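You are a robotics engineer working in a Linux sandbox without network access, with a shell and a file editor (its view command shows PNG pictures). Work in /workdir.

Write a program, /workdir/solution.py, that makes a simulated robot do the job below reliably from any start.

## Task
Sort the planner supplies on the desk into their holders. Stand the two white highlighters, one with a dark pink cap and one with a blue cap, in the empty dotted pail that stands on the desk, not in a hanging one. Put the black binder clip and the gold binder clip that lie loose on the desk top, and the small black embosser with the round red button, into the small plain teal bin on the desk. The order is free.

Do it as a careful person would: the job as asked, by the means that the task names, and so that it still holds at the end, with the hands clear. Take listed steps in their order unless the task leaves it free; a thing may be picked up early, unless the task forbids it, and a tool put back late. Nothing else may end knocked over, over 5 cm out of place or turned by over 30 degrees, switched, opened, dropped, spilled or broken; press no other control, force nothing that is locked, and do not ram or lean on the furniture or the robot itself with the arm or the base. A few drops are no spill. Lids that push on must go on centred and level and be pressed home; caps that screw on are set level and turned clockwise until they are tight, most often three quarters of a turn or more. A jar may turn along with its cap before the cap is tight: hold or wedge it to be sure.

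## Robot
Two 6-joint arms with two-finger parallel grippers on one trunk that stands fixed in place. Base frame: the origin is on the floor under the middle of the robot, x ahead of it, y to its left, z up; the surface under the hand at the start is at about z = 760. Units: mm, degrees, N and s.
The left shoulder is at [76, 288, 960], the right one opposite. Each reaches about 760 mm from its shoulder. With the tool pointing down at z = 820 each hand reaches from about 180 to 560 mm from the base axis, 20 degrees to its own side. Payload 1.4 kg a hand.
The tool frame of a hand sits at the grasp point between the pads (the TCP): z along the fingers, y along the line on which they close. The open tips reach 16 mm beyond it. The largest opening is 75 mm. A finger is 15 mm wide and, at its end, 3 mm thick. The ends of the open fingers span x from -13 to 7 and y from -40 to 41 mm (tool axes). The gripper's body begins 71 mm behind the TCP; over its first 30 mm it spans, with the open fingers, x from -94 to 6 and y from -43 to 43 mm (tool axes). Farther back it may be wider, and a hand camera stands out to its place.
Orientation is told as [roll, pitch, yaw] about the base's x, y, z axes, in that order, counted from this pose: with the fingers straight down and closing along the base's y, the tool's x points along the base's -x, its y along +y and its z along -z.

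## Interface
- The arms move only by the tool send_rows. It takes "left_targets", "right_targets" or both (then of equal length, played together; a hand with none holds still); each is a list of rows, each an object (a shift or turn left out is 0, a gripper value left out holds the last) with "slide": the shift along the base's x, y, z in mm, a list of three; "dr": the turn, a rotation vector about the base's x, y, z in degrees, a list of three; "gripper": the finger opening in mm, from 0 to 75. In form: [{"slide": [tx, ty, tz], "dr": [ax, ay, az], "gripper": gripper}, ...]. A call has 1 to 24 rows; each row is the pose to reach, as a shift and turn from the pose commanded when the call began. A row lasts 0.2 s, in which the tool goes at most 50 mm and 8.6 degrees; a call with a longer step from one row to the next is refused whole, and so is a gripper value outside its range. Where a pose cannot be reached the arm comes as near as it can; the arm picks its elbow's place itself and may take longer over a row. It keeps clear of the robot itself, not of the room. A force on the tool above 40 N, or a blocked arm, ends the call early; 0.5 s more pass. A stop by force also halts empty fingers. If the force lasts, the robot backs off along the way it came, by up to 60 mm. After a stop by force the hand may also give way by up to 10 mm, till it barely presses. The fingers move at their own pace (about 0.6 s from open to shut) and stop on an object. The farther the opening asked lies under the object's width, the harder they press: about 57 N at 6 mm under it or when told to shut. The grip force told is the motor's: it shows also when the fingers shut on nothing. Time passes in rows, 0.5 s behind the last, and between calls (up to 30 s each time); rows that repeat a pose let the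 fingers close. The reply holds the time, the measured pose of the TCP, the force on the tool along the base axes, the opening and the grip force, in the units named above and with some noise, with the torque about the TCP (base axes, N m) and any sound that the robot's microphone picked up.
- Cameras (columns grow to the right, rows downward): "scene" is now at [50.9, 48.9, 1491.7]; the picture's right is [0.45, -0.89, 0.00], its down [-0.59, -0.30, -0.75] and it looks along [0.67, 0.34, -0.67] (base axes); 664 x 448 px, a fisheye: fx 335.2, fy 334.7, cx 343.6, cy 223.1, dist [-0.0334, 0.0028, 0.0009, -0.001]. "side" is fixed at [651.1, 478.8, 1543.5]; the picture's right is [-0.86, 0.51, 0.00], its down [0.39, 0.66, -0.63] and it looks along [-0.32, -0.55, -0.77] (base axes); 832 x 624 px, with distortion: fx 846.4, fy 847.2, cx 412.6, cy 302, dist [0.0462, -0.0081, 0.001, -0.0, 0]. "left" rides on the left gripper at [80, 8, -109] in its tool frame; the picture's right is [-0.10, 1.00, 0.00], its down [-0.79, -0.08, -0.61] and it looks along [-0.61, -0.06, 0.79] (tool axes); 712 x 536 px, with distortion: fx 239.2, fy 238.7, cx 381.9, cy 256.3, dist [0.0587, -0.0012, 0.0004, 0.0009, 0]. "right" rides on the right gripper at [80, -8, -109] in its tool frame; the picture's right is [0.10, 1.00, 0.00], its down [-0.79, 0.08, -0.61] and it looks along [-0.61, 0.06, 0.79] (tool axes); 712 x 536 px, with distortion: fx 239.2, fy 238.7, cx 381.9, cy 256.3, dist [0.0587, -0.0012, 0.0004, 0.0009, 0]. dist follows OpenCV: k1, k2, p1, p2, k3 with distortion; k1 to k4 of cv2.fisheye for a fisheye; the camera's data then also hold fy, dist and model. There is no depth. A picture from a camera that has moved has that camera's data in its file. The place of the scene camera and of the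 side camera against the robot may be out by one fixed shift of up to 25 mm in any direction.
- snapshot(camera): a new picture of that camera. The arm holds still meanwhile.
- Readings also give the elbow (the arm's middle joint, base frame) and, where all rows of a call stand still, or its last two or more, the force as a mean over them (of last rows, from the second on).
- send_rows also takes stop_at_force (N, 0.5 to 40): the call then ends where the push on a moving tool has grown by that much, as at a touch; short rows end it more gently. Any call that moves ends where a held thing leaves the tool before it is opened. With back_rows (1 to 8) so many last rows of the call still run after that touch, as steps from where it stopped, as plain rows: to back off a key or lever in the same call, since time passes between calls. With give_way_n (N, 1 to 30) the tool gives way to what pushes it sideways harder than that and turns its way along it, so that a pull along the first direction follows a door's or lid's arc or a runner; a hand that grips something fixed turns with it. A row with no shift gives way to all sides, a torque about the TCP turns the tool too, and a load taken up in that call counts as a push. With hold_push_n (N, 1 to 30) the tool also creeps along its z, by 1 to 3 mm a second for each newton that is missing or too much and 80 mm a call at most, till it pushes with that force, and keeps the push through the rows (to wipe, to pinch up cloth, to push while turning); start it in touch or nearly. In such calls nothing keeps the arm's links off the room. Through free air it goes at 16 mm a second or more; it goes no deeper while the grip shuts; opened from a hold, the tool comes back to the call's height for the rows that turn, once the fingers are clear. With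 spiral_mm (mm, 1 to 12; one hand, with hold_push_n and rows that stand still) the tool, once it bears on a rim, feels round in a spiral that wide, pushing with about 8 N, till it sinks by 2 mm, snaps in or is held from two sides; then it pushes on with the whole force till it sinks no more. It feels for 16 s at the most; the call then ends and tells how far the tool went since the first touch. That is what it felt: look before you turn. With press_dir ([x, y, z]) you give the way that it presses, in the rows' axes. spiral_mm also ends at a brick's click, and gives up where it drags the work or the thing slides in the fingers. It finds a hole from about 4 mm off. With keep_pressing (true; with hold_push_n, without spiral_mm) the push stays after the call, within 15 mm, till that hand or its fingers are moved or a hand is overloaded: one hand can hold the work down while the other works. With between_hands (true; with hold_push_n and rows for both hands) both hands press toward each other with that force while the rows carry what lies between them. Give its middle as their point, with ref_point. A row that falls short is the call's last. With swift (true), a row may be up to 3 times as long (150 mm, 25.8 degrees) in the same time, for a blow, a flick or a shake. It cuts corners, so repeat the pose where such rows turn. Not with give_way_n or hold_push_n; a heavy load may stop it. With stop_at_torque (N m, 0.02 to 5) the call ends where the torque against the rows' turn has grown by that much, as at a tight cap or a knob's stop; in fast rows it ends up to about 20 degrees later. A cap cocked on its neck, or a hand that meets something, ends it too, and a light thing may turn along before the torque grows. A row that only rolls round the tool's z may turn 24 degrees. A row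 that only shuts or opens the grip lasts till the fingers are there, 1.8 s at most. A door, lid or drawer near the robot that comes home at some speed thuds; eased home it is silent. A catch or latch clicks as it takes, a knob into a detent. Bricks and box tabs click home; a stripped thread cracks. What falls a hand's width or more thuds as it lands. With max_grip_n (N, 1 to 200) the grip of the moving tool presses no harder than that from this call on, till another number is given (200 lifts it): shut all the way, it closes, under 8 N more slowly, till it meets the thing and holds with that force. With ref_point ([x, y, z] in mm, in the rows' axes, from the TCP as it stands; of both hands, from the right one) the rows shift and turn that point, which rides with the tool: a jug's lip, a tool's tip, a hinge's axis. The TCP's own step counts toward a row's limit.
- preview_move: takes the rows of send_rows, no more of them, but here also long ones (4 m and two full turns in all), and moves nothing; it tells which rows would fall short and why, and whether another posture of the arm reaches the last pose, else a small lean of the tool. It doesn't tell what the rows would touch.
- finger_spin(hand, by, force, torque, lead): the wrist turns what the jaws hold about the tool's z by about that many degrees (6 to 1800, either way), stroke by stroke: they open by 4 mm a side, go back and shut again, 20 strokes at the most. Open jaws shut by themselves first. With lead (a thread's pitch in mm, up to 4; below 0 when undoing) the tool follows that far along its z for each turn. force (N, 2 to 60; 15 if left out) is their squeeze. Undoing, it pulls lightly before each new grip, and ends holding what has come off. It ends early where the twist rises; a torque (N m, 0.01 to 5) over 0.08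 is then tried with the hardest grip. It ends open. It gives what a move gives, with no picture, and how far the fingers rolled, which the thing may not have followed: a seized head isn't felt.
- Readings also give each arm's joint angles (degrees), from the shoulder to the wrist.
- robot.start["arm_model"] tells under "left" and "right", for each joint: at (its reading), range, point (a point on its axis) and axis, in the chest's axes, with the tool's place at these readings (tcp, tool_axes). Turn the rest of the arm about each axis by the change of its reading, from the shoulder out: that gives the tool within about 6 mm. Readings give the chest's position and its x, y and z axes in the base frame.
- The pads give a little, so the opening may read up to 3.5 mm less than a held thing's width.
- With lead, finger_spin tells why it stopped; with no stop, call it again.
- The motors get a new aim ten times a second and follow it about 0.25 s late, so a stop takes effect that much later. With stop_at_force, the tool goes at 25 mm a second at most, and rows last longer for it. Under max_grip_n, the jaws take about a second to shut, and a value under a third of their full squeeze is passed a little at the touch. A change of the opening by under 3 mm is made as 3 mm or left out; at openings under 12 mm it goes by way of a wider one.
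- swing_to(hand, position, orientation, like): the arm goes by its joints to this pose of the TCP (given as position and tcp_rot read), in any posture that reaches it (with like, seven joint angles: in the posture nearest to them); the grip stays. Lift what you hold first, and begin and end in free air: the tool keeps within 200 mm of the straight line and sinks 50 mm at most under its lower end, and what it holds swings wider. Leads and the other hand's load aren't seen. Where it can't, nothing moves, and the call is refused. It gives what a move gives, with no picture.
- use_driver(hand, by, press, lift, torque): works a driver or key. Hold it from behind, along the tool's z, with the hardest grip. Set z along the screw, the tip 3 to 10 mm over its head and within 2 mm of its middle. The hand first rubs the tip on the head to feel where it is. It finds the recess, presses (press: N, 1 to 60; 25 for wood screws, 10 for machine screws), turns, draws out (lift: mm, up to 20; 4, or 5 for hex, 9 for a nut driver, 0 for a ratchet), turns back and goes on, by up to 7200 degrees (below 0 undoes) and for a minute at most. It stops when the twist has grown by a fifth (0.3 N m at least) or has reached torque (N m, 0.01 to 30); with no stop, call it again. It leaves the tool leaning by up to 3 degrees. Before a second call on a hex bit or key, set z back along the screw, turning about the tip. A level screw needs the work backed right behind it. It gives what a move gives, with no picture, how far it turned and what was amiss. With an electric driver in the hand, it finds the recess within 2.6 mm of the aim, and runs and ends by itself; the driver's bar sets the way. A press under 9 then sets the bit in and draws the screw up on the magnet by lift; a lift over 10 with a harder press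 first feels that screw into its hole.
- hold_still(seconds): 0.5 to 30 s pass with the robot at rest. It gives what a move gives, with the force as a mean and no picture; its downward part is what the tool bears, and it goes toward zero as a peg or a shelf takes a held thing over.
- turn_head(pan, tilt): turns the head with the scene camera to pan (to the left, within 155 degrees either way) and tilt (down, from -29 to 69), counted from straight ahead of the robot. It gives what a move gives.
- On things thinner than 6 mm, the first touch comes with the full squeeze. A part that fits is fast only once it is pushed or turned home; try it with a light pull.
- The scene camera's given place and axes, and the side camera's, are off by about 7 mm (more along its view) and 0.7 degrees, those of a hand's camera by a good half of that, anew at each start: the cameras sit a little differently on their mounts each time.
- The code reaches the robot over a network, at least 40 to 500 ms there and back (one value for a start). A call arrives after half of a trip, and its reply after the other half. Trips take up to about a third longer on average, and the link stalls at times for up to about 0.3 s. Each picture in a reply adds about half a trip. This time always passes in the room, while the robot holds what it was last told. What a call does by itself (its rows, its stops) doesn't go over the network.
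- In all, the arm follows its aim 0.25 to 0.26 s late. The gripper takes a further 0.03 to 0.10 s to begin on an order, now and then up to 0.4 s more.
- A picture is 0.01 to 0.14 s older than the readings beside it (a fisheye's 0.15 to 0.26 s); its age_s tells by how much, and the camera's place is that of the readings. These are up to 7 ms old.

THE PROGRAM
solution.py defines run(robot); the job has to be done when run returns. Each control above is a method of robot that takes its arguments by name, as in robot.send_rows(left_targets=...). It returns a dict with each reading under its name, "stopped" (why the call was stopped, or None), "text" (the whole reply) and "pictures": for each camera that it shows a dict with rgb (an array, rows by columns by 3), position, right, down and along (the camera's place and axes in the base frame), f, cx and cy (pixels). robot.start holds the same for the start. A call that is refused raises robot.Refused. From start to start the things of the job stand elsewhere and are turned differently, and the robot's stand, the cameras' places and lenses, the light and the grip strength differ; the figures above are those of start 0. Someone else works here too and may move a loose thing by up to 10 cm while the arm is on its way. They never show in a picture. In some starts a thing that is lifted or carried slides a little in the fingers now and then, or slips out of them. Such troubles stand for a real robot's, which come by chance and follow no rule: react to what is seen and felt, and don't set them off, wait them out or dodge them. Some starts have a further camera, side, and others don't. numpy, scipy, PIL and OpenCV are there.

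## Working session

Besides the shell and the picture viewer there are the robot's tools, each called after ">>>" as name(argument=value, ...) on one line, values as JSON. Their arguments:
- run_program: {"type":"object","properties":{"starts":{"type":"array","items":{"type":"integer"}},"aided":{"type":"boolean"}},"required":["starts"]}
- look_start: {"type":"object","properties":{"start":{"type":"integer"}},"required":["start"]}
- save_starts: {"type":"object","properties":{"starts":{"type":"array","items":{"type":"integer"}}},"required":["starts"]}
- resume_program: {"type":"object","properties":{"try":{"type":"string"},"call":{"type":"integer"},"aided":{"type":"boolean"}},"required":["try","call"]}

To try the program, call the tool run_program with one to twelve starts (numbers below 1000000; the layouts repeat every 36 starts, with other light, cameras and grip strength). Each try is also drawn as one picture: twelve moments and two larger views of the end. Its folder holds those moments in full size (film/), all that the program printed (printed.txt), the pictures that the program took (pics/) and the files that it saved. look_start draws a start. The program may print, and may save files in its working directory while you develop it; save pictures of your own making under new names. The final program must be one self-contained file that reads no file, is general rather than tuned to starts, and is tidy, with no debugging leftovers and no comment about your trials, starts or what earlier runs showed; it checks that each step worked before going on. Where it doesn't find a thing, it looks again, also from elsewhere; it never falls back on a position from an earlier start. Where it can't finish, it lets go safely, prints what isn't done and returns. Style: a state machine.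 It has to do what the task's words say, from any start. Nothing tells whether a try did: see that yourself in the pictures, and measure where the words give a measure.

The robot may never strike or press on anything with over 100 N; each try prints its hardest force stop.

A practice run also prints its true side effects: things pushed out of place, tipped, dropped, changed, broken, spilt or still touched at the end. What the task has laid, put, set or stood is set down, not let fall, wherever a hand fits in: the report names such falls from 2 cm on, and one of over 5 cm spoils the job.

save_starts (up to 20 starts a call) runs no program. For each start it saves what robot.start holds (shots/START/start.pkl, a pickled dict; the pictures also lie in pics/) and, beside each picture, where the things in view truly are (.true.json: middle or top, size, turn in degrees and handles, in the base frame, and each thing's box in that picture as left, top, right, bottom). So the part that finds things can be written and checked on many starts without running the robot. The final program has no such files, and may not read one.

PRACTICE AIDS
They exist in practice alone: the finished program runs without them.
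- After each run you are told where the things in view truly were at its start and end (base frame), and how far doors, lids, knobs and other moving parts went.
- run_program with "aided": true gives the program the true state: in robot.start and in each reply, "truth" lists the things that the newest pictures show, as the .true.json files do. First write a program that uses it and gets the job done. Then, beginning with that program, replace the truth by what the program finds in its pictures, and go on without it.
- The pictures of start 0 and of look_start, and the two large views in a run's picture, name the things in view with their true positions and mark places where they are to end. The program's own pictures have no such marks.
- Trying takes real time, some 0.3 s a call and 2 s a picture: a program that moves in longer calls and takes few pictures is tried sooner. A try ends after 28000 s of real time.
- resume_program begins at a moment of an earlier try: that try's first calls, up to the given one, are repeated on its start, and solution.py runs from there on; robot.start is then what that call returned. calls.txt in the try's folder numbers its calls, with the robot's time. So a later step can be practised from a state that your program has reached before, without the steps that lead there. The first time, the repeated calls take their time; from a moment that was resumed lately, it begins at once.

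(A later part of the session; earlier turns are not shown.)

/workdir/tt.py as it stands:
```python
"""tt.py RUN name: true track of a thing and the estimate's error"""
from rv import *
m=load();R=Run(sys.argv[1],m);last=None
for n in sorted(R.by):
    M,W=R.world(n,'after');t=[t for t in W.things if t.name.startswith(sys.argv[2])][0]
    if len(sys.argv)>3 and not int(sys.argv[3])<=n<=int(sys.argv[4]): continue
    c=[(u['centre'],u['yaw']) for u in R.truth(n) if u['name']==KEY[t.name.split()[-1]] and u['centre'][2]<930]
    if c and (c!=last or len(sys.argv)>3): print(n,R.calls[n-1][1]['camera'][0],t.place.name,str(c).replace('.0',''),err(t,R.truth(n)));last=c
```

```bash
cd /workdir && cat src/p2_things.py src/p3_vision.py
```

```text
# ---------------------------------------------------------------------------- the things

def corner_distance(first, second):
    inside = np.minimum(np.maximum(first, second), 0)
    return inside + np.sqrt(excess(first, 0) ** 2 + excess(second, 0) ** 2)


class Solid(namedtuple("Solid", "x y z corner taper wall", defaults=(0, 0, 0))):
    """An upright box over three ranges; it may have round corners, narrow down and be hollow."""

    def distance(self, points):
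        x, y, z = np.moveaxis(points, -1, 0)
        dx, dy, dz = (np.maximum(low - value, value - high)
                      for value, (low, high) in zip((x, y, z), self))
        out = corner_distance(dx + self.corner, dy + self.corner) - self.corner
        out = out + self.taper * excess(self.z[1], z)
        return corner_distance(np.maximum(out, -out - self.wall) if self.wall else out, dz)


class Arch(namedtuple("Arch", "x y z")):
    """A wire bent to a half ellipse that spans three ranges."""

    def points(self, angles):
        return xyz(self.x[1] * np.cos(angles), 0, self.z[0] + np.ptp(self.z) * np.sin(angles))

    def distance(self, points):
        rise = excess(points[..., 2], self.z[0]) / np.ptp(self.z)
        nearest = self.points(np.arctan2(rise, points[..., 0] / self.x[1]))
        return length(points - nearest) - self.y[1]


def ring(half_x, half_y, corner, z, count=32):
    angle = (np.arange(count) + 0.5) * 2 * np.pi / count
    cos, sin = np.cos(angle), np.sin(angle)
    return xyz(np.sign(cos) * (half_x - corner) + corner * cos,
               np.sign(sin) * (half_y - corner) + corner * sin, z)


def lathe(profile, count=40):
    return np.vstack([ring(radius, radius, radius, z, count) for z, radius in profile])


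def globe(count):
    latitudes = np.linspace(-1.5, 1.5, count // 2 + 1)
    return lathe(zip(np.sin(latitudes), np.cos(latitudes)), count)


# A shape's frame lies on the desk under it. The cameras see its convex parts, with a usual
# score; the hand avoids its solids; its balls fill it when it is carried. It lies in the first
# of its rests, or after a fall in any of them. If its parts look alike at several even turns,
# its thin wires tell these apart.
Part = namedtuple("Part", "colour corners")
Rest = namedtuple("Rest", "pinches pose", defaults=((), np.eye(4)))
Shape = namedtuple("Shape", "parts usual_score solids balls rests turns wires",
                   defaults=((), None, [Rest()], 1, None))

# The fingers, open by at most slack more than needed, close on these corners with this force.
# The point between them may slide along the shape's x, and lies this far beyond the TCP. The
# hand faces the shape's heading plus facing, or the other way, give or take skew and roll.
Pinch = namedtuple("Pinch", "corners force point beyond slide facing skew roll slack",
                   defaults=(0, 0, 0, 15 * DEG, 28))


def highlighter(cap_colour):
    lying = shift(6.5 * Z) @ turn(Y, 90 * DEG)
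    cap = carry(lying, lathe([(-67.5, 4), (-63, 6), (-20.5, 6)], 12))
    barrel = carry(lying, lathe([(-20.5, 5.6), (40, 5.6), (67.5, 4.4)], 12))
    return Shape([Part(cap_colour, cap), Part("white", barrel)], 0.7,
                 [Solid((-68, 68), (-6.5, 6.5), (0, 13))],
                 balls(grid(np.linspace(-61.5, 61.5, 12), 0, 6.5), 6.5),
                 [Rest([Pinch(cap, 45, 6.5 * Z, 10, slide=56)])])


def binder_clip(colour):
    ends, sides = [-12.3, 12.3], [-4.5, 4.5]
    body = np.vstack([grid(ends, -5.5, [0, 15.5]), grid(ends, 8.3, 7.7)])
    levers = np.linspace(grid(sides, -10, [2, 13]), grid(sides, -22, [2, 13]), 8, axis=1)
    return Shape([Part(colour, body)], 0.75, [Solid((-12.5, 12.5), (-22, 8), (0, 16))],
                 balls([*grid([-6, 6], 1, 7.7), *grid(0, [-8, -16], 7.7)], 7.7),
                 [Rest([Pinch(body, 30, 7.7 * Z, 9, facing=90 * DEG)])], turns=2, wires=levers)


def embosser():
    top = shift([4, 0, 43.5]) @ turn(Y, 20 * DEG)
    button = carry(top, globe(20) * [24.5, 17, 11])
    plinth = grid([-26, 26], [-21.3, 21.3], [0, 16.4])
    rests = [Rest([Pinch(button, 30, origin(top), 4, skew=90 * DEG, roll=30 * DEG)])]
    for toppled in turn(Y, 90 * DEG) @ turn(Z, np.arange(4) * 90 * DEG):
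        up, height = toppled[2, :3], carry(toppled, plinth)[:, 2].max()
        across = Pinch(plinth, 40, 12 * Z, 7, roll=0)
        by_edge = Pinch(plinth, 40, 7 * Z + (height - 3) * up, 10, facing=90 * DEG, slack=20)
        rests.append(Rest([across, by_edge], shift(height * Z) @ toppled))
    return Shape([Part("red", button), Part("dark", plinth)], 0.65,
                 [Solid((-27, 28), (-22, 22), (0, 57))],
                 np.vstack([balls(grid([-21, -7, 7, 21], [-16, 0, 16], 7), 7),
                            balls(carry(top, grid([-12, 12], 0, 0)), 14)]), rests)


def fingertips(gap):
    tip = np.array([[7, 0, 15], [7, 3, 15], [7, 0, -14], [7, 8, -14], [-3, 0, 13], [-20, 0, -7]])
    return Shape([Part("dark", (tip + gap / 2 * Y) * [1, side, 1]) for side in (1, -1)], 0.8)


BIN = Shape([Part("teal", np.vstack([ring(49.9, 42.6, 12, 56.3), ring(43.7, 36.2, 8, 2.4)]))], 0.9,
            [Solid((-50, 50), (-42.7, 42.7), (0, 60), 12, 0.11, 3)])
HANDLE = Arch((-51, 51), (-2, 2), (97, 168))
PAIL_WALL = lathe([(0, 36), (106, 50)])
PAIL = Shape([Part("teal", PAIL_WALL)], 0.58,
             [Solid((-50, 50), (-50, 50), (0, 110), 50, 0.125, 4), HANDLE],
             np.array([[0, 0, 15, 39], [0, 0, 85, 50]]), [Rest([Pinch(PAIL_WALL, 15, 166 * Z, 4)])],
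             turns=120, wires=HANDLE.points(np.linspace(0.12, np.pi - 0.12, 45))[None])
PLANT = Shape([Part("white", lathe([(0, 42), (84, 45.7)])),
               Part("dark", lathe([(84, 38), (120, 22)]))], 0.45,
              [Solid((-47, 47), (-47, 47), (0, 86), 47), Solid((-38, 38), (-38, 38), (0, 135), 38)])
TAPE = Shape([Part("pink", lathe([(0, 22), (15, 22)]))], 0.5,
             [Solid((-23, 23), (-23, 23), (0, 15), 23)])
HOLDER_FLOOR = 4.0
PAIL_REST = np.array([41, 0, 108])  # where the middle of a pen that leans on the rim passes it

# The desk's frame lies on its top at the bend of its front edge, with x pointing to the hutch.
DESK_EDGE = np.array([[0, -700, 0], [0, 0, 0], [-147, 77, 0]])
INWARD = np.cross(unit(np.diff(DESK_EDGE, axis=0)), Z)
WORKTOP = Solid((-110, 385), (-560, 330), (-30, 0))
FURNITURE = {"hutch": Solid((374, 900), (-1200, 900), (0, 255)),
             "organiser": Solid((374, 900), (-1200, -125), (0, 450)),
             "drawer pull": Solid((346, 400), (170, 285), (135, 195)),
             "foil press": Solid((148, 345), (-925, -370), (0, 68), 15)}
ROBOT_PLATE = Solid((-300, 160), (-410, 410), (0, 905))
ROBOT_STAND = [ROBOT_PLATE, Solid((-80, 70), (-60, 60), (0, 1600), 50),
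               *(Solid((5, 115), (y - 55, y + 55), (0, 1000), 55) for y in (-300, 300))]


def edge_margin(points):
    """How far points in the desk's frame lie inside its front edge."""
    return (points @ INWARD.T).max(-1)


class Place(enum.Enum):
    UNKNOWN = enum.auto()
    DESK = enum.auto()
    HAND = enum.auto()
    RELEASED = enum.auto()  # let go in its holder, and not seen since
    HOLDER = enum.auto()


class Thing:
    """A thing: its shape, its holder, and its pose in the base frame and, held, in the tool's."""

    def __init__(self, name, shape, holder=None):
        self.name, self.shape, self.holder = name, shape, holder
        self.place, self.pose = Place.UNKNOWN, np.eye(4)
        self.rest, self.held = shape.rests[0], None
        self.turn_votes = np.zeros(shape.turns)
        outline_turns = shape.turns <= 2
        self.spread = np.array([30, 30, 0.5, 0.3 * DEG, 0.3 * DEG, 20 * DEG * outline_turns])
        self.drift = np.array([0.2, 0.2, 0, 0, 0, 0.3 * DEG * outline_turns])

    def missing(self):
        return self.place in (Place.UNKNOWN, Place.RELEASED)

    def hulls(self):
        return [carry(self.pose, part.corners) for part in self.shape.parts]


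# ---------------------------------------------------------------------------- pictures

# For each colour, the mix of red, green and blue that falls off at the edge of such a part.
EDGE_MIXES = {"teal": (-1, 1, 0), "red": (1, -1, 0), "pink": (1, -1, 0), "blue": (-1, 0, 1),
              "white": (-0.5, -0.5, 1), "gold": (1, 0, -1), "dark": (-0.3, -0.3, -0.3),
              "pale": (0.3, 0.3, 0.3)}

# After a twist t of the pose, the outline misses the edges by slopes @ t - misses sigmas.
Sighting = namedtuple("Sighting", "pose score slopes misses")
NOTHING = Sighting(None, 0, None, None)
BY_SCORE = itemgetter(1)


def sample(image, pixels, order=1):
    return map_coordinates(image, [pixels[..., 1], pixels[..., 0]], order=order)


def told_pose(data):
    left, _, right = np.linalg.svd(np.array([data["right"], data["down"], data["along"]]).T)
    pose = shift(data["position"])
    pose[:3, :3] = left @ right
    return pose


class Picture:
    """A camera's picture, with maps of how well each pixel fits each of the things' colours."""

    def __init__(self, data, model):
        self.data, self.model, self.told = data, model, told_pose(data)
        self.rgb = cv2.GaussianBlur(np.asarray(data["rgb"], np.float32), (0, 0), 0.6)
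        self.colours, self.edges, self.shade = {}, {}, None

    def frames(self):
        return self.model.frames(self.told, self.model.errors)

    def camera(self):
        return np.matmul(*self.frames())

    def balance(self, desk_colour):
        """Makes the maps, with all colours taken relative to that of the desk."""
        rgb = self.rgb / desk_colour
        red, green, blue = np.moveaxis(np.log(rgb + 0.06), -1, 0)
        light, redness, blueness = rgb.mean(-1), red - green, blue - green
        colours = {"teal": ramp(redness, -0.15, -0.4) * ramp(blueness, 0.6, 0.35),
                   "blue": ramp(blueness, 0.35, 0.7) * ramp(redness, 0.2, 0),
                   "pink": ramp(redness, 0.25, 0.65) * ramp(blueness, -0.35, -0.1),
                   "red": ramp(redness, 0.7, 1.2) * ramp(blueness, 0.7, 0.4),
                   "gold": ramp(blueness, -0.25, -0.6) * ramp(redness, 1.0, 0.7)}
        colours = {name: fit * ramp(light, 0.05, 0.12) for name, fit in colours.items()}
        plain = 1 - np.max(list(colours.values()), 0)
        colours["white"] = plain * ramp(blueness - 0.15 * light, -0.08, 0.1) * ramp(light, 0.2, 0.4)
        colours["dark"] = plain * ramp(light, 0.45, 0.18)
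        self.colours, self.shade = colours, np.log(light + 0.1)
        surroundings = cv2.GaussianBlur(self.shade, (0, 0), 6)
        colours["pale"] = plain * ramp(self.shade - surroundings, 0, 0.25)
        self.edges = {name: rgb @ np.float32(mix) for name, mix in EDGE_MIXES.items()}

    def project(self, points):
        """Pixels for points in the camera's frame."""
        data, dist = self.data, self.data["dist"]
        x, y, z = np.moveaxis(points, -1, 0)
        off_axis = np.sqrt(x * x + y * y) + 1e-9
        if data["model"] == "fisheye":
            angle = np.arctan2(off_axis, z)
            scale = angle * np.polyval([*dist[::-1], 1], angle**2) / off_axis
            u, v = x * scale, y * scale
        else:
            z = np.maximum(z, off_axis / 3)
            x, y, square = x / z, y / z, (off_axis / z) ** 2
            scale = np.polyval([dist[4], dist[1], dist[0], 1], square)
            scale = scale + 2 * (dist[2] * y + dist[3] * x)
            u, v = x * scale + dist[3] * square, y * scale + dist[2] * square
        return np.stack([data["f"] * u + data["cx"], data["fy"] * v + data["cy"]], -1)


class View:
    """A picture as taken from a camera pose, with a mask of where nothing is in the way."""

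    def __init__(self, picture, camera, mask=None):
        self.picture, self.camera = picture, camera
        self.mask = np.ones(picture.rgb.shape[:2], np.uint8) if mask is None else mask

    def project(self, points):
        return self.picture.project((points - origin(self.camera)) @ self.camera[:3, :3])

    def pixels_per_mm(self, points):
        return self.picture.data["f"] / length(points - origin(self.camera))

    def without(self, hulls):
        """This view, with these convex sets of points masked out as well."""
        mask = self.mask.copy()
        for points in hulls:
            if (points.mean(0) - origin(self.camera)) @ self.camera[:3, 2] > 30:
                polygon = cv2.convexHull(self.project(points).round().astype(np.int32))
                cv2.fillConvexPoly(mask, polygon, 0)
                cv2.polylines(mask, [polygon], True, 0, 3)
        return View(self.picture, self.camera, mask)

    def shows(self, points):
        return sample(self.mask, self.project(points), order=0) > 0

    def outline(self, part, poses, count=24, facets=20):
        """Points evenly spread round a part's outline, with their pixels and outward normals."""
        corners = carry(poses, part.corners)
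        pixels = self.project(corners)
        angle = np.linspace(0, 2 * np.pi, facets + 1)
        each = np.arange(len(poses))[:, None]
        outermost = (np.c_[np.cos(angle), np.sin(angle)] @ pixels.swapaxes(1, 2)).argmax(-1)
        polygon, sides = corners[each, outermost], np.diff(pixels[each, outermost], axis=1)
        spans = length(sides) + 1e-9
        ends = spans.cumsum(1)
        stations = (np.arange(count) + 0.5) / count * ends[:, -1:]
        side = (ends[:, None] < stations[..., None]).sum(-1)
        back = ((ends[each, side] - stations) / spans[each, side])[..., None]
        points = back * polygon[each, side] + (1 - back) * polygon[each, side + 1]
        return points, self.project(points), unit(sides)[each, side][..., ::-1] * [1, -1]

    def shares_shown(self, shape, pose):
        return np.array([self.shows(self.outline(part, pose[None])[0]).mean()
                         for part in shape.parts])

    def looks_down_on(self, points):
        return unit(origin(self.camera) - points)[..., 2] > np.sin(22 * DEG)

    def score(self, shape, poses):
        """How much more of its colours a shape has within its outline than around; usually 1."""
        total, weight = 0, 0.15 * len(shape.parts)
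        for part in shape.parts:
            _, pixels, normals = self.outline(part, poses)
            outward = pixels - pixels.mean(1, keepdims=True)
            offsets = [-0.4 * outward, -1.3 * normals, 1.7 * normals, 2.5 * normals + 0.3 * outward]
            fits = sample(self.picture.colours[part.colour], pixels + np.array(offsets))
            shown = sample(self.mask, pixels, order=0)
            total = total + (np.tensordot([0.5, 0.5, -0.5, -0.7], fits, 1) * shown).mean(1)
            weight = weight + shown.mean(1)
        return 1.15 * total / weight / shape.usual_score

    def find(self, shape, poses, freedom):
        """The best match near the foremost of these poses, each nudged by about freedom."""
        if len(poses) == 0:
            return NOTHING
        for scale in (1, 0.7, 0.4, 0.2):
            best = poses[np.argsort(-self.score(shape, poses[:2000]))[:10]]
            steps = scale * freedom * DICE.normal(size=(150, 6))
            poses = np.concatenate([best, nudged(DICE.choice(best, len(steps)), steps)])
        return self.fit(shape, poses[self.score(shape, poses).argmax()], freedom)

    def likely(self, shape, poses):
        """Those of many poses that put each part near some of its colour, the best first."""
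        if len(poses) == 0:
            return poses
        total = 0
        for part in shape.parts:
            middles = carry(poses, part.corners.mean(0)[None])[:, 0]
            blur = 0.7 * part.corners.std(0).min() * np.median(self.pixels_per_mm(middles))
            colour = cv2.GaussianBlur(self.picture.colours[part.colour] * self.mask, (0, 0), blur)
            fits = sample(colour, self.project(middles))
            total = total + np.minimum(fits, 0.4 if part is shape.parts[0] else 0.15)
        order = np.argsort(-total, kind="stable")
        return poses[order[total[order] > 0.14]]

    def stands_out(self, part, poses):
        """Whether a small part is in full view, with none of its colour on the desk around it."""
        around = carry(poses, ring(27, 27, 27, 5))
        clutter = sample(self.picture.colours[part.colour] * self.mask, self.project(around))
        return (clutter.mean(-1) < 0.055) & (self.shows(carry(poses, part.corners)).mean(-1) > 0.85)

    def edge_misses(self, part, pose, reach):
        """Rows of how a twist shifts an outline's point, and how far off the nearest edge is."""
        points, pixels, normals = (item[0] for item in self.outline(part, pose[None], 48, 120))
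        offsets = np.arange(-reach - 1, reach + 1.01, 0.2)
        crossings = pixels[:, None] + offsets[:, None] * normals[:, None]
        profiles = sample(self.picture.edges[part.colour], crossings)
        falls = -5 * gaussian_filter1d(profiles, 4, order=1)
        misses, strength = offsets[falls.argmax(1)], falls.max(1)
        usable = sample(self.mask, crossings, order=0).all(1)
        usable &= (abs(misses) < reach - 0.5) & (strength > 0.02)
        moved = carry(nudged(pose, 1e-4 * np.eye(6)) @ inverse(pose), points)
        slopes = ((self.project(moved) - pixels) * normals).sum(-1).T / 1e-4
        noise = 0.3 + 0.4 * self.pixels_per_mm(points) + 0.02 / strength.clip(0.02)
        return (np.c_[slopes, misses] / noise[:, None])[usable]

    def fit(self, shape, pose, freedom):
        """Draws the shape's outline onto the nearest edges of its colours."""
        step, total = np.zeros(6), np.zeros(6)
        for reach in (4, 3.5, 3, 3):
            pose = nudged(pose, step)
            rows = np.vstack([self.edge_misses(part, pose, reach) for part in shape.parts])
            step = np.zeros(6)
            for _ in range(3):
                weighted = rows / np.sqrt(5 + 5 * (rows[:, :6] @ step - rows[:, 6]) ** 2)[:, None]
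                slopes, misses = weighted[:, :6], weighted[:, 6]
                step = np.linalg.solve(slopes.T @ slopes + np.diag(freedom**-2),
                                       slopes.T @ misses - total * freedom**-2)
            total += step
        reduced = np.linalg.qr(np.vstack([weighted, np.zeros((7, 7))]), mode="r")[:6]
        return Sighting(pose, self.score(shape, pose[None])[0], reduced[:, :6], reduced[:, 6])

    def wire_scores(self, wires):
        """How much more clearly than usual a thin line runs along each of these curves."""
        pixels, scale = self.project(wires), self.pixels_per_mm(wires)
        normals = unit(np.gradient(pixels, axis=-2))[..., ::-1] * [1, -1]
        across = np.multiply.outer(np.arange(-4, 5) / 3, (1.5 + 2 * scale[..., None]) * normals)
        shades = uniform_filter1d(sample(self.picture.shade, pixels + across), 7)
        left, middle, right = shades[:3], shades[3:6], shades[6:]
        ridges = excess(abs(2 * middle - left - right), abs(left - right)).max(0) * scale.clip(0, 1)
        shown = self.shows(wires) * (1 - sample(self.picture.colours["teal"], pixels))
        return ((ridges - (ridges * shown).sum() / (shown.sum() + 1)) * shown).mean(-1)
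```

```bash
cd /workdir && cat src/p5_plan.py; cat lg.py rv.py build.py
```

```text
# ---------------------------------------------------------------------------- planning

# A straight stroke of the tool from hover to end, with the widest finger gap that it needs.
Stroke = namedtuple("Stroke", "hover end gap")

# A plan is a choice of values for a Pickup or a SetDown, with the stroke and cost they give.
Plan = namedtuple("Plan", "cost stroke choices values")
Errand = namedtuple("Errand", "cost pickup set_down")
BY_COST = itemgetter(0)
COMFORTABLE, TOLERABLE = 5.0, 20.0
LET_GO = 9.0  # how far the fingers open from a thing
ASIDE = 38.0  # how far the pail may be moved to make room

# Joint motions that bend a way: swing the arm, and tilt the upper arm, forearm or hand alone.
DETOURS = np.array([[1, 0, 0, 0, 0, 0], [0, 1, -1, 0, 0, 0], [0, 0, 1, -1, 0, 0],
                    [0, 0, 0, 1, 0, 0]])


def crowding(room, wanted):
    """The cost of clearances: small while they are below wanted, steep once they near a touch."""
    return ramp(room, wanted, 0) ** 2 + excess(3, room)


def desk_room(rows):
    """The clearance of balls over the desk; small ones count as clear even when they touch it."""
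    return (rows[..., 2] - 1.25 * rows[..., 3]).min(-1) - DESK_Z + 10


def strain(model, joints):
    """The cost of joints near or beyond the ends of their ranges."""
    return crowding(3 - model.overreach(joints), 15)


def reach(model, tools):
    joints, short = model.joints_for(tools)
    return joints, strain(model, joints) + short


def pinch_width(pinch, held):
    return np.ptp(carry(held, pinch.corners)[..., 1], axis=-1)


def pinch_stagger(pinch, held):
    """How far the spots where the two fingers touch a thing are from lying opposite each other."""
    corners = carry(held, pinch.corners)
    weights = softmax(2 * corners[..., 1:2], -2) - softmax(-2 * corners[..., 1:2], -2)
    return length((weights * corners).sum(-2)[..., ::2])


def swept(model, stroke, stations, *load):
    """The balls of arm, hand and load at stations along a stroke, and the cost of reaching it."""
    joints, cost = reach(model, np.array([stroke.hover, stroke.end]))
    hover, end = model.body(joints, hand_balls(stroke.gap), *load)
    return hover + np.multiply.outer(stations, end - hover), cost.max(0)


def resting_lift(rows, things):
    """How far balls have to be raised to lie on top of these things instead of in them."""
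    under = np.vstack([np.zeros(4)] + [carry_balls(each.pose, each.shape.balls) for each in things])
    offsets = under[:, :3] - rows[..., None, :3]
    overlap = excess((under[:, 3] + rows[..., None, 3]) ** 2, length(offsets[..., :2]) ** 2)
    return ((offsets[..., 2] + np.sqrt(overlap)) * (overlap > 0)).max((-2, -1))


class Choices:
    """A family of strokes, given by ranges of values that rate() turns into strokes and costs."""

    ranges = ()

    def rate(self, values):
        raise NotImplementedError

    def plan(self, values):
        strokes, costs = self.rate(values[None])
        return Plan(costs[0], Stroke(*(item[0] for item in strokes)), self, values)

    def best(self, seed=None, leeway=1.0):
        """The best plan whose values differ from the seed by this share of the ranges at most."""
        low, high = np.array(self.ranges).T
        seed = (low + high) / 2 if seed is None else seed
        ranges = np.clip(seed + np.outer([-leeway, leeway], high - low), low, high).T
        draws, rounds = (1500, 30) if leeway > 0.5 else (100, 4)
        return self.plan(cheapest(lambda v: self.rate(v)[1], ranges, draws, rounds, [seed])[0])


class Pickup(Choices):
    """The ways for one arm to grip a thing by one pinch, facing it from one side."""

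    def __init__(self, world, model, thing, pinch, side):
        self.world, self.model, self.thing, self.pinch, self.side = world, model, thing, pinch, side
        self.ranges = [(-pinch.skew, pinch.skew), (-25 * DEG, 65 * DEG), (-pinch.roll, pinch.roll),
                       (-pinch.slide, pinch.slide), (pinch.beyond, 10), (-40 * DEG, 70 * DEG),
                       (9, pinch.slack)]

    def rate(self, values):
        skew, pitch, roll, slide, beyond, slant, slack = values.T
        pose, pinch = self.thing.pose, self.pinch
        facing = turn(Z, heading_of(pose) + pinch.facing + self.side + skew) @ turn(X, roll)
        end = (shift(carry(pose, pinch.point + xyz(slide, 0, 0))) @ facing @ turn(Y, -pitch)
               @ DOWN @ shift(xyz(0, 0, -beyond)))
        gap = np.minimum(pinch_width(pinch, inverse(end) @ pose) + slack, 75)
        rise = excess(DESK_Z + 0.5, bottom(carry_balls(end, hand_balls(gap)[:, :-len(PALM)])))
        end = shift(xyz(0, 0, rise)) @ end
        stroke = Stroke(shift(75 * (facing @ turn(Y, -slant))[:, :3, 2]) @ end, end, gap)
        rows, cost = swept(self.model, stroke, [0, 0.4, 0.75, 1])
        room = clearances(rows, self.world.obstacles(self.thing))
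        cost += crowding(room.min(1), 18).sum(0) + crowding(room[:, 0].min(0), 35)
        cost += crowding(desk_room(rows[-1]), 10) + (rise / 4) ** 2
        cost += (pinch_stagger(pinch, inverse(end) @ pose) / 13) ** 2 + 0.5 * np.sin(skew) ** 2
        cost += ramp(slack, 28, 10) ** 2 + (beyond - pinch.beyond) / 15
        cost += 0.3 * pitch**2 + 2 * roll**2 + 0.2 * slant**2 + excess(slant, pitch + 10 * DEG)
        return stroke, cost


class SetDown(Choices):
    """The ways for one arm to set a thing down in a holder or, with none, on the desk."""

    def __init__(self, world, model, thing, holder):
        self.world, self.model, self.thing, self.holder = world, model, thing, holder
        if holder is None:
            lean, area, drop, sidestep, self.rise = 0.5, [(60, 260), (-380, 120)], (1, 1), 0, 60
        elif holder is world.pail:
            lean, area, drop, sidestep, self.rise = 22 * DEG, [(-32, 32)] * 2, (5, 10), 45, 135
        else:
            lean = (28 if thing in world.clips else 7) * DEG
            area, drop, sidestep, self.rise = [(-32, 32), (-24, 24)], (4, 40), 30, 90
        self.ranges = [(-np.pi, np.pi), (-lean, lean), (-lean, lean), *area, drop,
                       (-sidestep, sidestep), (-sidestep, sidestep)]

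    def floor(self):
        return self.holder.pose @ shift(HOLDER_FLOOR * Z) if self.holder else self.world.desk

    def levelled(self, held):
        """The attitude of the tool, nearest to straight down, with the load the right way up."""
        up = held[..., :3, :3] @ self.thing.rest.pose[2, :3]
        if self.holder is self.world.pail:
            up = held[..., :3, 0] * np.where(inverse(held)[..., :1, 3] < 0, -1, 1)
        elif self.holder and self.thing in self.world.clips:
            up = -Z
        return inverse(tipped(up @ DOWN[:3, :3])) @ DOWN

    def rate(self, values, held=None):
        held = self.thing.held if held is None else held
        heading, roll, pitch, x, y, drop, ahead, aside = values.T
        spot = carry(self.floor(), xyz(x, y, 0))
        facing = turn(Z, bearing(spot - self.model.foot) + heading)
        attitude = facing @ turn(X, roll) @ turn(Y, -pitch) @ self.levelled(held)
        load = carry_balls(held, self.thing.shape.balls)
        hanging = carry_balls(attitude, load)
        grounded = shift(spot - xyz(*hanging[..., :2].mean(1).T, bottom(hanging))) @ attitude
        mates = self.world.contents(self.holder)
        pens = [mate for mate in mates if mate in self.world.pens]
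        lift = resting_lift(carry_balls(grounded, load), [] if pens else mates)
        end = shift(xyz(0, 0, lift + drop)) @ grounded
        hover = shift(origin(facing @ shift(xyz(ahead, aside, self.rise - 0.7 * lift)))) @ end
        gap = pinch_width(self.thing.rest.pinches[0], held) + LET_GO
        stroke = Stroke(hover, end, np.broadcast_to(gap, drop.shape))
        stations = np.array([0, 0.2, 0.35, 0.5, 0.64, 0.78, 0.9, 1])
        rows, cost = swept(self.model, stroke, stations, load)
        yielding = [mate for mate in mates if mate is not self.world.embosser]
        room = clearances(rows, self.world.obstacles(self.thing, *yielding))
        room -= 8 * ramp(stations, 1.1, 0.5)[:, None]
        cost += crowding(room.min(1), 12 if self.holder else 55).sum(0)
        cost += 0.5 * crowding(room[:, 0].min(0), 25) + crowding(desk_room(rows[-1]), 10)
        cost += 0.3 * crowding(clearances(rows, solids_of(pens)).min(1), 6).sum(0).clip(0, 5)
        cost += 0.03 * heading**2 + (0.6 if self.holder else 20) * (roll**2 + pitch**2)
        cost += (drop / 25) ** 2 + excess(drop, 15) / 6 + lift / 10 + excess(lift, 36)
        return stroke, cost + self.dislike(spot, mates)

    def dislike(self, spots, mates):
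        """Keeps a stop on the desk in easy reach, and clips and embosser at opposite ends."""
        if self.holder is None:
            return (length(spots[:, :2] - [360, 0.3 * self.model.foot[1]]) / 150) ** 2
        if self.holder is self.world.pail:
            return 0
        to_bin, clips = inverse(self.floor()), self.world.clips
        along, across, _ = carry(to_bin, spots).T
        end = sum((to_bin @ mate.pose)[0, 3] * (1 if {mate, self.thing} == set(clips) else -5)
                  for mate in mates)
        off_end = excess(24, along * np.sign(end) if mates else abs(along))
        return (off_end + excess(15, abs(across)) if self.thing in clips else off_end - 10) / 16


def pickups(world, models, thing):
    return [Pickup(world, model, thing, pinch, side)
            for model in models for pinch in thing.rest.pinches for side in (0, np.pi)]


def plan_errand(pickup, set_down):
    """The least cost of a grip and a set-down that go together, and the values for each."""
    count = len(pickup.ranges)

    def cost(values):
        stroke, total = pickup.rate(values[:, :count])
        return total + set_down.rate(values[:, count:], inverse(stroke.end) @ pickup.thing.pose)[1]

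    values, least = cheapest(cost, pickup.ranges + set_down.ranges, 600, 22)
    return least, values[:count], values[count:]


def plan_pickup(world, models, thing):
    return min((pickup.best() for pickup in pickups(world, models, thing)), key=BY_COST)


def plan_room(world, models, thing):
    """The least cost of gripping a thing with the empty pail set a little aside, and that shift."""
    pail, home, options = world.pail, world.pail.pose, [(np.inf, None)]
    for offset in turn(Z, np.arange(8) * np.pi / 4)[:, :3, 0] * ASIDE:
        pail.pose = shift(offset) @ home
        room = clearances(carry_balls(pail.pose, PAIL.balls), world.obstacles(pail)).min()
        if room > 8 and edge_margin(origin(inverse(world.desk) @ pail.pose)) > 60:
            options.append((plan_pickup(world, models, thing).cost, offset))
    pail.pose = home
    return min(options, key=BY_COST)


def plan_view(world, model, riders, spot, stance):
    """Joints from which the hand camera sees a spot, as near to the stance as is safe.

    A stance is the hand's turn and tilt and the camera's distance from the spot."""
    obstacles, sight_line = world.obstacles(), np.linspace(0.25, 1, 14)[:, None]

    def pose(values):
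        turned, tilted, far, ahead = values.T
        attitude = turn(Z, bearing(spot - model.foot) + turned) @ turn(Y, -tilted) @ DOWN
        in_tool = origin(model.mount) + xyz(far * np.sin(ahead), 0, far * np.cos(ahead))
        return shift(spot) @ attitude @ shift(-in_tool)

    def cost(values):
        joints, total = reach(model, pose(values))
        rows = model.body(joints, *riders)
        room = np.minimum(clearances(rows, obstacles).min(0), desk_room(rows))
        rays = spot + sight_line * (origin(pose(values) @ model.mount) - spot)[:, None]
        blocked = clearances(np.pad(rays, [(0, 0), (0, 0), (0, 1)]), obstacles).min(0)
        off = (values - [*stance, -0.1]) / [1.5, 1, 200, 0.5]
        return total + 2 * crowding(room - 35, 35) + ramp(blocked, 20, 0) + (off**2).sum(1)

    ranges = [(-2, 2), (-20 * DEG, 80 * DEG), (190, 480), (-0.3, 0.05)]
    return model.joints_for(pose(cheapest(cost, ranges, 300, 6)[0][None])[0])[0]


def plan_way(world, model, riders, start, goal):
    """Joints along a smooth way from start to goal, and by how many mm it cuts into anything."""
    along = np.linspace(0, 1, 33)[:, None]
    along = along - 0.1 * np.sin(2 * np.pi * along)
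    bulges = np.hstack([15 * along * (1 - along) ** 5, 16 * (along * (1 - along)) ** 2,
                        15 * along**5 * (1 - along)])
    obstacles = world.obstacles()

    def way(values):
        return start + along * (goal - start) + bulges @ values.reshape(-1, 3, 4) @ DETOURS

    def room(rows):
        least = np.minimum(clearances(rows, obstacles).min(0), desk_room(rows) - 10)
        unavoidable = np.minimum(least[:, :1] + 200 * along.T, least[:, -1:] + 200 * (1 - along.T))
        return least + excess(20, unavoidable)

    def cost(values):
        joints = way(values)
        rows = model.body(joints, *riders)
        each = crowding(room(rows) - 8, 42) + 0.3 * strain(model, joints)
        if len(riders) > 1:
            load = carry(inverse(world.desk), rows[..., -len(riders[1]):, :3].mean(-2))
            each += 0.5 * ramp(edge_margin(load), 70, -70) + (excess(load[..., 2], 100) / 400) ** 2
        return each.mean(1) + 0.4 * each[:, 2:-2].max(1) + 0.3 * (values**2).sum(1)

    seeds = np.linspace(0, 1, 100)[:, None] * DICE.uniform(-0.4, 0.4, (100, 12))
    joints = way(cheapest(cost, [(-0.7, 0.7)] * 12, 0, 8, [seeds], enough=0.04)[0])
    return joints[0], excess(0, room(model.body(joints, *riders)).min())


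"""lg.py RUN [from to] : compact log (no moves unless M=1)"""
import sys,re,glob,os
d=sorted(glob.glob(f'/workdir/runs/{sys.argv[1]}*'))[-1] if not os.path.isdir('/workdir/runs/'+sys.argv[1]) else '/workdir/runs/'+sys.argv[1]
a,b=(int(sys.argv[2]),int(sys.argv[3])) if len(sys.argv)>2 else (0,9999);k=0;out=''
for l in open(d+'/dev.txt'):
    l=re.sub(r' +',' ',l.strip()).replace('[ ','[');n=re.match(r'(?:pic )?(\d+) ',l)
    if n: k=int(n[1])
    if not a<=k<=b: continue
    if l[:1].isdigit():
        if os.environ.get('M') or '##' in l: out+='\n  '+l[:230]
        else: out+=' .'
    elif l.startswith('pic') and not os.environ.get('V'):
        l=re.sub(r' (?:bin|pail|blue|pink|embos|gold|black) (?:0\.[6-9]\d|1\.\d\d)(?:/[\d.]+)?(?=[ d]|$)| (?:tips|plant|tape) [-\d./]+(?=[ d]|$)|desk \[.*?\] \S+ \S+|(?<=\d) \[[^]]{34,}\]','',l);out+=' |'+l[4:].replace(' left:','L').replace(' right:','R').replace(' scene:','S')
    else: out+='\n'+(l if os.environ.get('V') else re.sub(r'^== (\w+) (\w+) (?:clip |highlighter )?(l|r)\w+',r'\1 \2 \3',l))
print(out)
"""rv.py RUN pic... : overlays (magenta before, yellow after)"""
import sys,glob,pickle,os
from dev import *
class Run:
    def __init__(s,name,m):
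        s.dir=sorted(glob.glob(f'/workdir/runs/{name}*'))[-1] if not os.path.isdir(f'/workdir/runs/{name}') else f'/workdir/runs/{name}';s.m=m
        s.start,s.calls,s.snaps=pickle.load(open(s.dir+'/dev.pkl','rb'))
        fs=sorted(f for f in glob.glob(s.dir+'/pics/*') if not f.endswith('json') and not os.path.basename(f).startswith('000'))
        ks=[k for k,c in enumerate(s.calls) if c[0]=='snapshot'];s.files=dict(zip(ks,fs))
        s.by={x['k']+1:x for x in s.snaps}
    def world(s,n,when='before'):
        m=s.m;M,W=setup(m,s.start);st=s.by[n][when]
        for x,e,c in zip(W.models,st['errors'],st['colours']):
            x.errors=e.copy()
            if c is not None: W.desk_colours[x]=c
        W.covariance=st['cov'].copy();W.desk=st['desk']
        for t,(pl,P,h,v) in zip(W.things,st['things']): t.place,t.pose,t.held,t.turn_votes=m.Place[pl],P.copy(),h,v.copy()
        return M,W
    def view(s,n,when='before'):
        M,W=s.world(n,when);c=s.calls[n-1];cam=c[1]['camera']
        d=dict(c[2]['pictures'][cam]);d['rgb']=cv2.imread(s.files[n-1])[...,::-1].copy()
        return M,W,W.open_view(s.m.Picture(d,M[cam]),s.by[n]['bodies'])
    def truth(s,n): return s.calls[n-1][2].get('truth',[])
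if __name__=='__main__':
    m=load();R=Run(sys.argv[1],m);L=[];sc=float(os.environ.get('S',1));crop=eval(os.environ.get('C','None'))
    for n in map(int,sys.argv[2:]):
        _,W0=R.world(n);M,W,v=R.view(n,'after')
        for w in(W0,W):
            for t in w.things:
                if t.place==m.Place.HAND and v.picture.model is not M['scene']: t.pose=v.picture.frames()[0]@t.held
        ex=[(t.shape,t.pose) for t in W0.things if t.place==m.Place.HAND]
        if os.environ.get('RAW'): W.things=[];ex=[]
        im=draw(m,W,v,sc,ex,mask=not os.environ.get('RAW'))
        if crop: im=im[int(crop[1]*sc):int(crop[3]*sc),int(crop[0]*sc):int(crop[2]*sc)].copy()
        cv2.putText(im,str(n),(4,18),0,.6,(0,255,0),2);L.append(im)
    tile(L,int(os.environ.get('N',2)),'/workdir/v/a.png')
import glob,re,sys
s=''.join(open(f).read() for f in sorted(glob.glob('/workdir/src/p*.py')))
if sys.argv[1:]==['final']: s=re.sub(r'(?m)^ *(TRACE|LOG)\(.*\n','',s)
else: s+=open('/workdir/devtail.py').read()
compile(s,'solution.py','exec');open('/workdir/solution.py','w').write(s);print(s.count('\n'),'lines')
```

```bash
cd /workdir && python3 lg.py 018_start127 | cut -c1-260 | head -120; python3 tt.py 018_start127 pail | head -30
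```

```text
ORIENT None l . . |4S bin 0.00/0.97 pail 0.00/0.72 blue 0.00/1.16 pink 0.00/1.21 embos 0.00/0.87 gold 0.00/1.16 black 0.00/1.22
CALIBRATE None l . |6L tips 0.49(16)
CALIBRATE None l . |8L tips 0.72(15)
CALIBRATE None l . |10L tips 0.67(33) embos 1.01(14)
CALIBRATE None l . |12L
CALIBRATE None l . . |15R
CALIBRATE None l . |17R
CALIBRATE None l . |19R
CALIBRATE None l . |21R
CALIBRATE None l
SURVEY None l . . |24S
CHOOSE None l gol 1.1 gol 1.6 gol 1.7 gol 41.7
APPROACH gold l . |26L cost 0.15 0.06 [0. 0.14 0. 0. 9.04 0.08 27.48] . . . |30L cost 0.06 0.06 [0. 0.14 0. 0. 9.04 0.08 27.48] . . |33L pink 0.56 cost 0.06 0.07 [0. 0.14 0. 0. 9.04 0.08 27.48]
GRIP gold l .
LIFT gold l . |36L held:gold 1.08>1.08 [0. 0. 0. 0. 0. 0.]
CARRY gold l cost 1.03 [-0.1 0.09 0.02 20.06 14.91 13.65 20.94 -20.95] .
LOWER gold l |38L held:gold 1.00>1.08 [0.2 -0.2 -0.1 0. -0. 0.1] cost 1.03 1.03 . . |41L cost 1.03 1.03 . . |44L bin 0.38/0.43 |45S cost 1.03 1.04
RELEASE gold l . .
VERIFY gold l . |49L inside:gold 1.18
SURVEY gold l . |51S gold 0.00
CHOOSE gold l bla 32.4 bla 5.9 bla 37.7 bla 46.3 bla* 31.9 bla* 3.6 bla* 42.7 bla* 50.0 emb 8.8 emb 25.5 emb 6.9 emb 27.7 emb* 3.6 emb* 21.9 emb* 3.9 emb* 26.4 blu 1.7 blu 52.0 blu 1.8 blu 0.3
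APPROACH blue r . . |54R tips 0.61(16) cost 0.11 0.06 . . . |58R cost 0.06 0.06 . . . |62R pink 0.96(14) cost 0.06 0.06
GRIP blue r .
LIFT blue r . |65R held:blue 0.82>0.94 [2. 0.5 -2. -0.1 2.7 0.3]
SIGHT blue r . |67R held:blue 0.84>0.85 [-0.1 -0.3 -0.2 -0.1 0.1 -0.2]
CARRY blue r cost 0.18 [-0.85 0.23 0.09 5.82 -9.92 5.81 -26.55 -25.61] .
LOWER blue r |69R held:blue 0.57>0.60 [0.1 -0.2 -0.2 0. 0.2 -0.2] |70S cost 0.18 0.18 . . |73R |74S cost 0.18 0.18 . . |77R cost 0.18 0.18
RELEASE blue r . .
VERIFY blue r . |81R inside:blue 0.86
SURVEY blue r . |83S blue 0.00/0.31 gold 0.00/0.27
CHOOSE blue r bla 31.9 bla 5.9 bla 45.8 bla 45.7 bla* 30.7 bla* 3.7 bla* 33.0 bla* 43.4 emb 8.0 emb 23.9 emb 5.6 emb 31.0 emb* 4.2 emb* 29.3 emb* 4.5 emb* 27.8 pin 3.4 pin 3.2 pin 1.9 pin 3.8
APPROACH pink r . . |86R pail 0.52/0.49 embos 0.42/0.34 cost 0.21 0.17 . . . |90R black 0.54 cost 0.17 0.17 . . . . . |96R cost 0.17 0.17 .
GRIP pink r .
LIFT pink r . |100R held:pink 0.73>0.76 [-0.8 0. 1.4 0.2 -0.6 0.2] pail 0.52/0.65
SIGHT pink r . |102R held:pink 0.77>0.78 [0.1 0. -0.3 -0. 0.3 0. ]
CARRY pink r cost 1.76 [-0.85 0.22 0.02 11.52 -16.02 5.92 -23.09 -12.78] .
LOWER pink r |104R held:pink 0.53>0.53 [-0.1 0. -0. -0. 0.1 0. ] |105S cost 1.76 1.76 . . |108R |109S cost 1.76 1.76 . . |112R pail 0.67(21) cost 1.76 1.76
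RELEASE pink r . .
VERIFY pink r . |116R pail 1.20(43) inside:pink 0.61
SURVEY pink r . |118S blue 0.00/0.34 pink 0.00/0.34 gold 0.00
CHOOSE pink r bla 31.5 bla 5.5 bla 22.9 bla 38.2 bla* 31.0 bla* 3.6 bla* 21.7 bla* 34.1 emb 4.6 emb 18.4 emb 5.9 emb 24.9 emb* 2.7 emb* 14.5 emb* 2.5 emb* 19.5
APPROACH black l . . |121L cost 3.57 3.53 [0. 0.63 0.08 0. 9.72 -0.28 9.06] . . . |125L cost 3.53 3.72 [0. 0.63 0.08 0. 9.72 -0.28 9.06] . . |128L embos 0.16 black 0.31 |129S cost 3.72 3.73 [0. 0.63 0.08 0. 9.72 -0.28 9.06]
GRIP black l .
LIFT black l . |132L held:black 0.26>0.61 [-1.9 0. -0.5 -0.2 -0.3 0. ]
CARRY black l cost 0.88 [-0.9 0.3 -0.09 25.47 -12.75 8.64 0.55 -16.54] .
LOWER black l |134L held:black 0.71>0.79 [-2.7 -0.1 -0.5 0.1 -2.4 0.1] cost 0.88 1.05 . . |137L cost 1.05 1.01 . . . . |142L bin 0.41 |143S bin 0.56 cost 1.01 0.98
RELEASE black l . .
VERIFY black l . |147L inside:black 0.56
SURVEY black l . |149S blue 0.00/0.32 pink 0.00/0.33 gold 0.00 black 0.00
CHOOSE black l emb 4.6 emb 17.3 emb 6.2 emb 19.2
APPROACH embosser l . . |152L embos 0.80(12) cost 2.59 2.52 [-0.1 1.03 0.21 0. 6.9 0.17 15.29] . . . |156L cost 2.52 2.58 [-0.1 1.03 0.21 0. 6.9 0.17 15.29] . . . . |161L embos 0.78(19) cost 2.58 2.61 [-0.1 1.03 0.21 0. 6.9 0.17 15.29]
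GRIP embosser l .
LIFT embosser l
  163 l t318 n7 at[606.9 51.7 865.2] lag[-1.2 4.1 -9.8] F[1 0 -1] g0.0 ## stopped: stopped in row 7 (left hand): the held thing left the tool; the commanded pose is now the measured one; stopped in row 7 (left hand): the held thing 
!! lift: stopped in row 7 (left hand): the held thing left the tool; the commanded pose is now the measured one
RECOVER embosser l .
!! recover: the embosser has slipped out of the fingers
RECOVER embosser l . .
CALIBRATE embosser l
SURVEY embosser l . . |169S inside:embos 0.18 embos 0.00/1.05 blue 0.00/0.32 pink 0.00/0.33 gold 0.00 black 0.00
CHOOSE embosser l emb 73.7 emb 124.7 emb 60.5 emb 3.8 emb 70.5 emb 158.0 emb 81.4 emb 86.7
APPROACH embosser l . . |172L embos 0.35/1.22 |173S cost 2.52 2.53 [0. 0.91 0. 0. 10. 0.02 17.71] . . . |177L pail 0.85(15) embos 0.27/0.85 .
CHOOSE embosser l emb 6.0 emb 31.5 emb 5.2 emb 17.8 emb* 3.4 emb* 31.8 emb* 3.4 emb* 15.0
APPROACH embosser r . . . . |183R embos 1.08(59)
CHOOSE embosser r emb 5.2 emb 28.2 emb 5.1 emb 15.3 emb* 3.0 emb* 22.1 emb* 2.2 emb* 8.9
APPROACH embosser r . |185R cost 2.17 2.08 [0.19 0.99 0.04 0. 4.7 0.12 16.51] . . |188R cost 2.08 2.14 [0.19 0.99 0.04 0. 4.7 0.12 16.51] . . . . |193R cost 2.14 2.12 [0.19 0.99 0.04 0. 4.7 0.12 16.51]
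GRIP embosser r .
LIFT embosser r
  195 r t394 n7 at[603.3 35.9 857.8] lag[-2.3 -4.2 -17. ] F[-7 -7 -2] g10.1 ## stopped: stopped in row 7 (right hand): the held thing left the tool; the commanded pose is now the measured one; stopped in row 7 (right hand): the held
!! lift: stopped in row 7 (right hand): the held thing left the tool; the commanded pose is now the measured one
RECOVER embosser r .
!! recover: the embosser has slipped out of the fingers
RECOVER embosser r . .
CALIBRATE embosser r
SURVEY embosser r . . |201S inside:embos 0.13 embos 0.00/1.05 blue 0.00/0.33 pink 0.00/0.33 gold 0.00 black 0.00
CHOOSE embosser r emb 87.5 emb 127.4 emb 63.5 emb 7.2 emb 90.2 emb 152.8 emb 73.3 emb 75.3 emb* 84.4 emb* 124.8 emb* 60.6 emb* 2.4 emb* 88.5 emb* 149.1 emb* 70.9 emb* 73.8
APPROACH embosser l . . |204L embos 0.35/1.09
CHOOSE embosser l emb 4.5 emb 22.7 emb 4.0 emb 25.7
APPROACH embosser r . . . . |209R tips 0.62(68) embos 0.99(14) cost 2.05 1.82 . . . |213R plant 0.66/0.45(12) cost 1.82 1.84 . . . . |218R cost 1.84 1.84 . . .
GRIP embosser r .
LIFT embosser r . |224R held:embos 0.74>0.77 [-0.7 0. 1.4 0.1 -1.4 0. ]
CARRY embosser r cost 1.72 [-0.77 0.08 -0.12 -13.83 -0.32 9.97 0.86 4.3 ] .
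LOWER embosser r |226R held:embos 0.90>0.91 [0. 0.1 0.2 -0. 0.2 -0. ] pail 0.98(20) cost 1.72 1.7 . . . |230R cost 1.7 1.71 . . . |234R cost 1.71 1.72
RELEASE embosser r . .
VERIFY embosser r . |238R inside:embos 0.87
SURVEY embosser r . . |241S blue 0.00/0.31 pink 0.00/0.34 embos 0.00/0.40 gold 0.00 black 0.00
CHOOSE embosser r
FINISH embosser r
!! Done: the gold clip is in the bin.
!! Done: the black clip is in the bin.
!! Done: the embosser is in the bin.
!! Done: the blue highlighter is in the pail.
!! Done: the pink highlighter is in the pail.
!! real 831 cpu 121 calls 241 pics 77
6 l DESK [([532, -48, 845], -64)] [13.8 -4.5 18.2]
108 r DESK [([528, -48, 845], -60)] [ 8.3  0.4 -3.8]
112 r DESK [([518, -52, 845], -56)] [18.   4.5 -7.8]
```

```bash
cd /workdir && cat t17.py; python3 t17.py 018 2>&1 | cut -c1-220 | head -40
```

```text
"""every embosser grip: where the fingers were on the button, and whether it slipped"""
from rv import *
import re
m=load()
for d in sorted(glob.glob('/workdir/runs/'+sys.argv[1])):
    R=Run(os.path.basename(d),m);txt=open(d+'/dev.txt').read()
    for g in re.finditer(r'== GRIP embosser (\w+)\s+(\d+) ',txt):
        h,k=g[1],int(g[2]);n=max(x for x in R.by if x<k);M,W=R.world(n,'after');mod=M[h]
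        T=mod.true_chain(mod.solve(readpose(m,R.calls[k-1][2],h))[0],mod.errors)[-1];L=m.inverse(W.embosser.pose)@T
        c=m.carry(m.inverse(L),np.array([[4,0,43.5]]))[0];rest=txt[g.end():].split('== CHOOSE')[0]
        slip='SLIP' if 'left the tool' in rest.split('== RELEASE')[0] and 'drop emb' not in rest else ''
        tr=[u for u in R.truth(n) if u['name']=='flower embosser']
        gaps=[R.calls[j][2].get(h+'_finger_gap') for j in(k-1,k)]
        held=re.search(r'held:embos (\S+ \[.*?\])',rest)
        print(d[14:].replace('_start',' '),k,h[0],f'skew {np.degrees(np.arcsin(abs(L[0,1]))):.0f} roll {np.degrees(np.arcsin(L[2,1]*np.sign(L[0,1]))):.0f} tilt {np.degrees(np.arccos(-T[2,2])):.0f}',c.round(),gaps,slip,re.sub(' +',' ',held[1]) if held and not slip else '')
```

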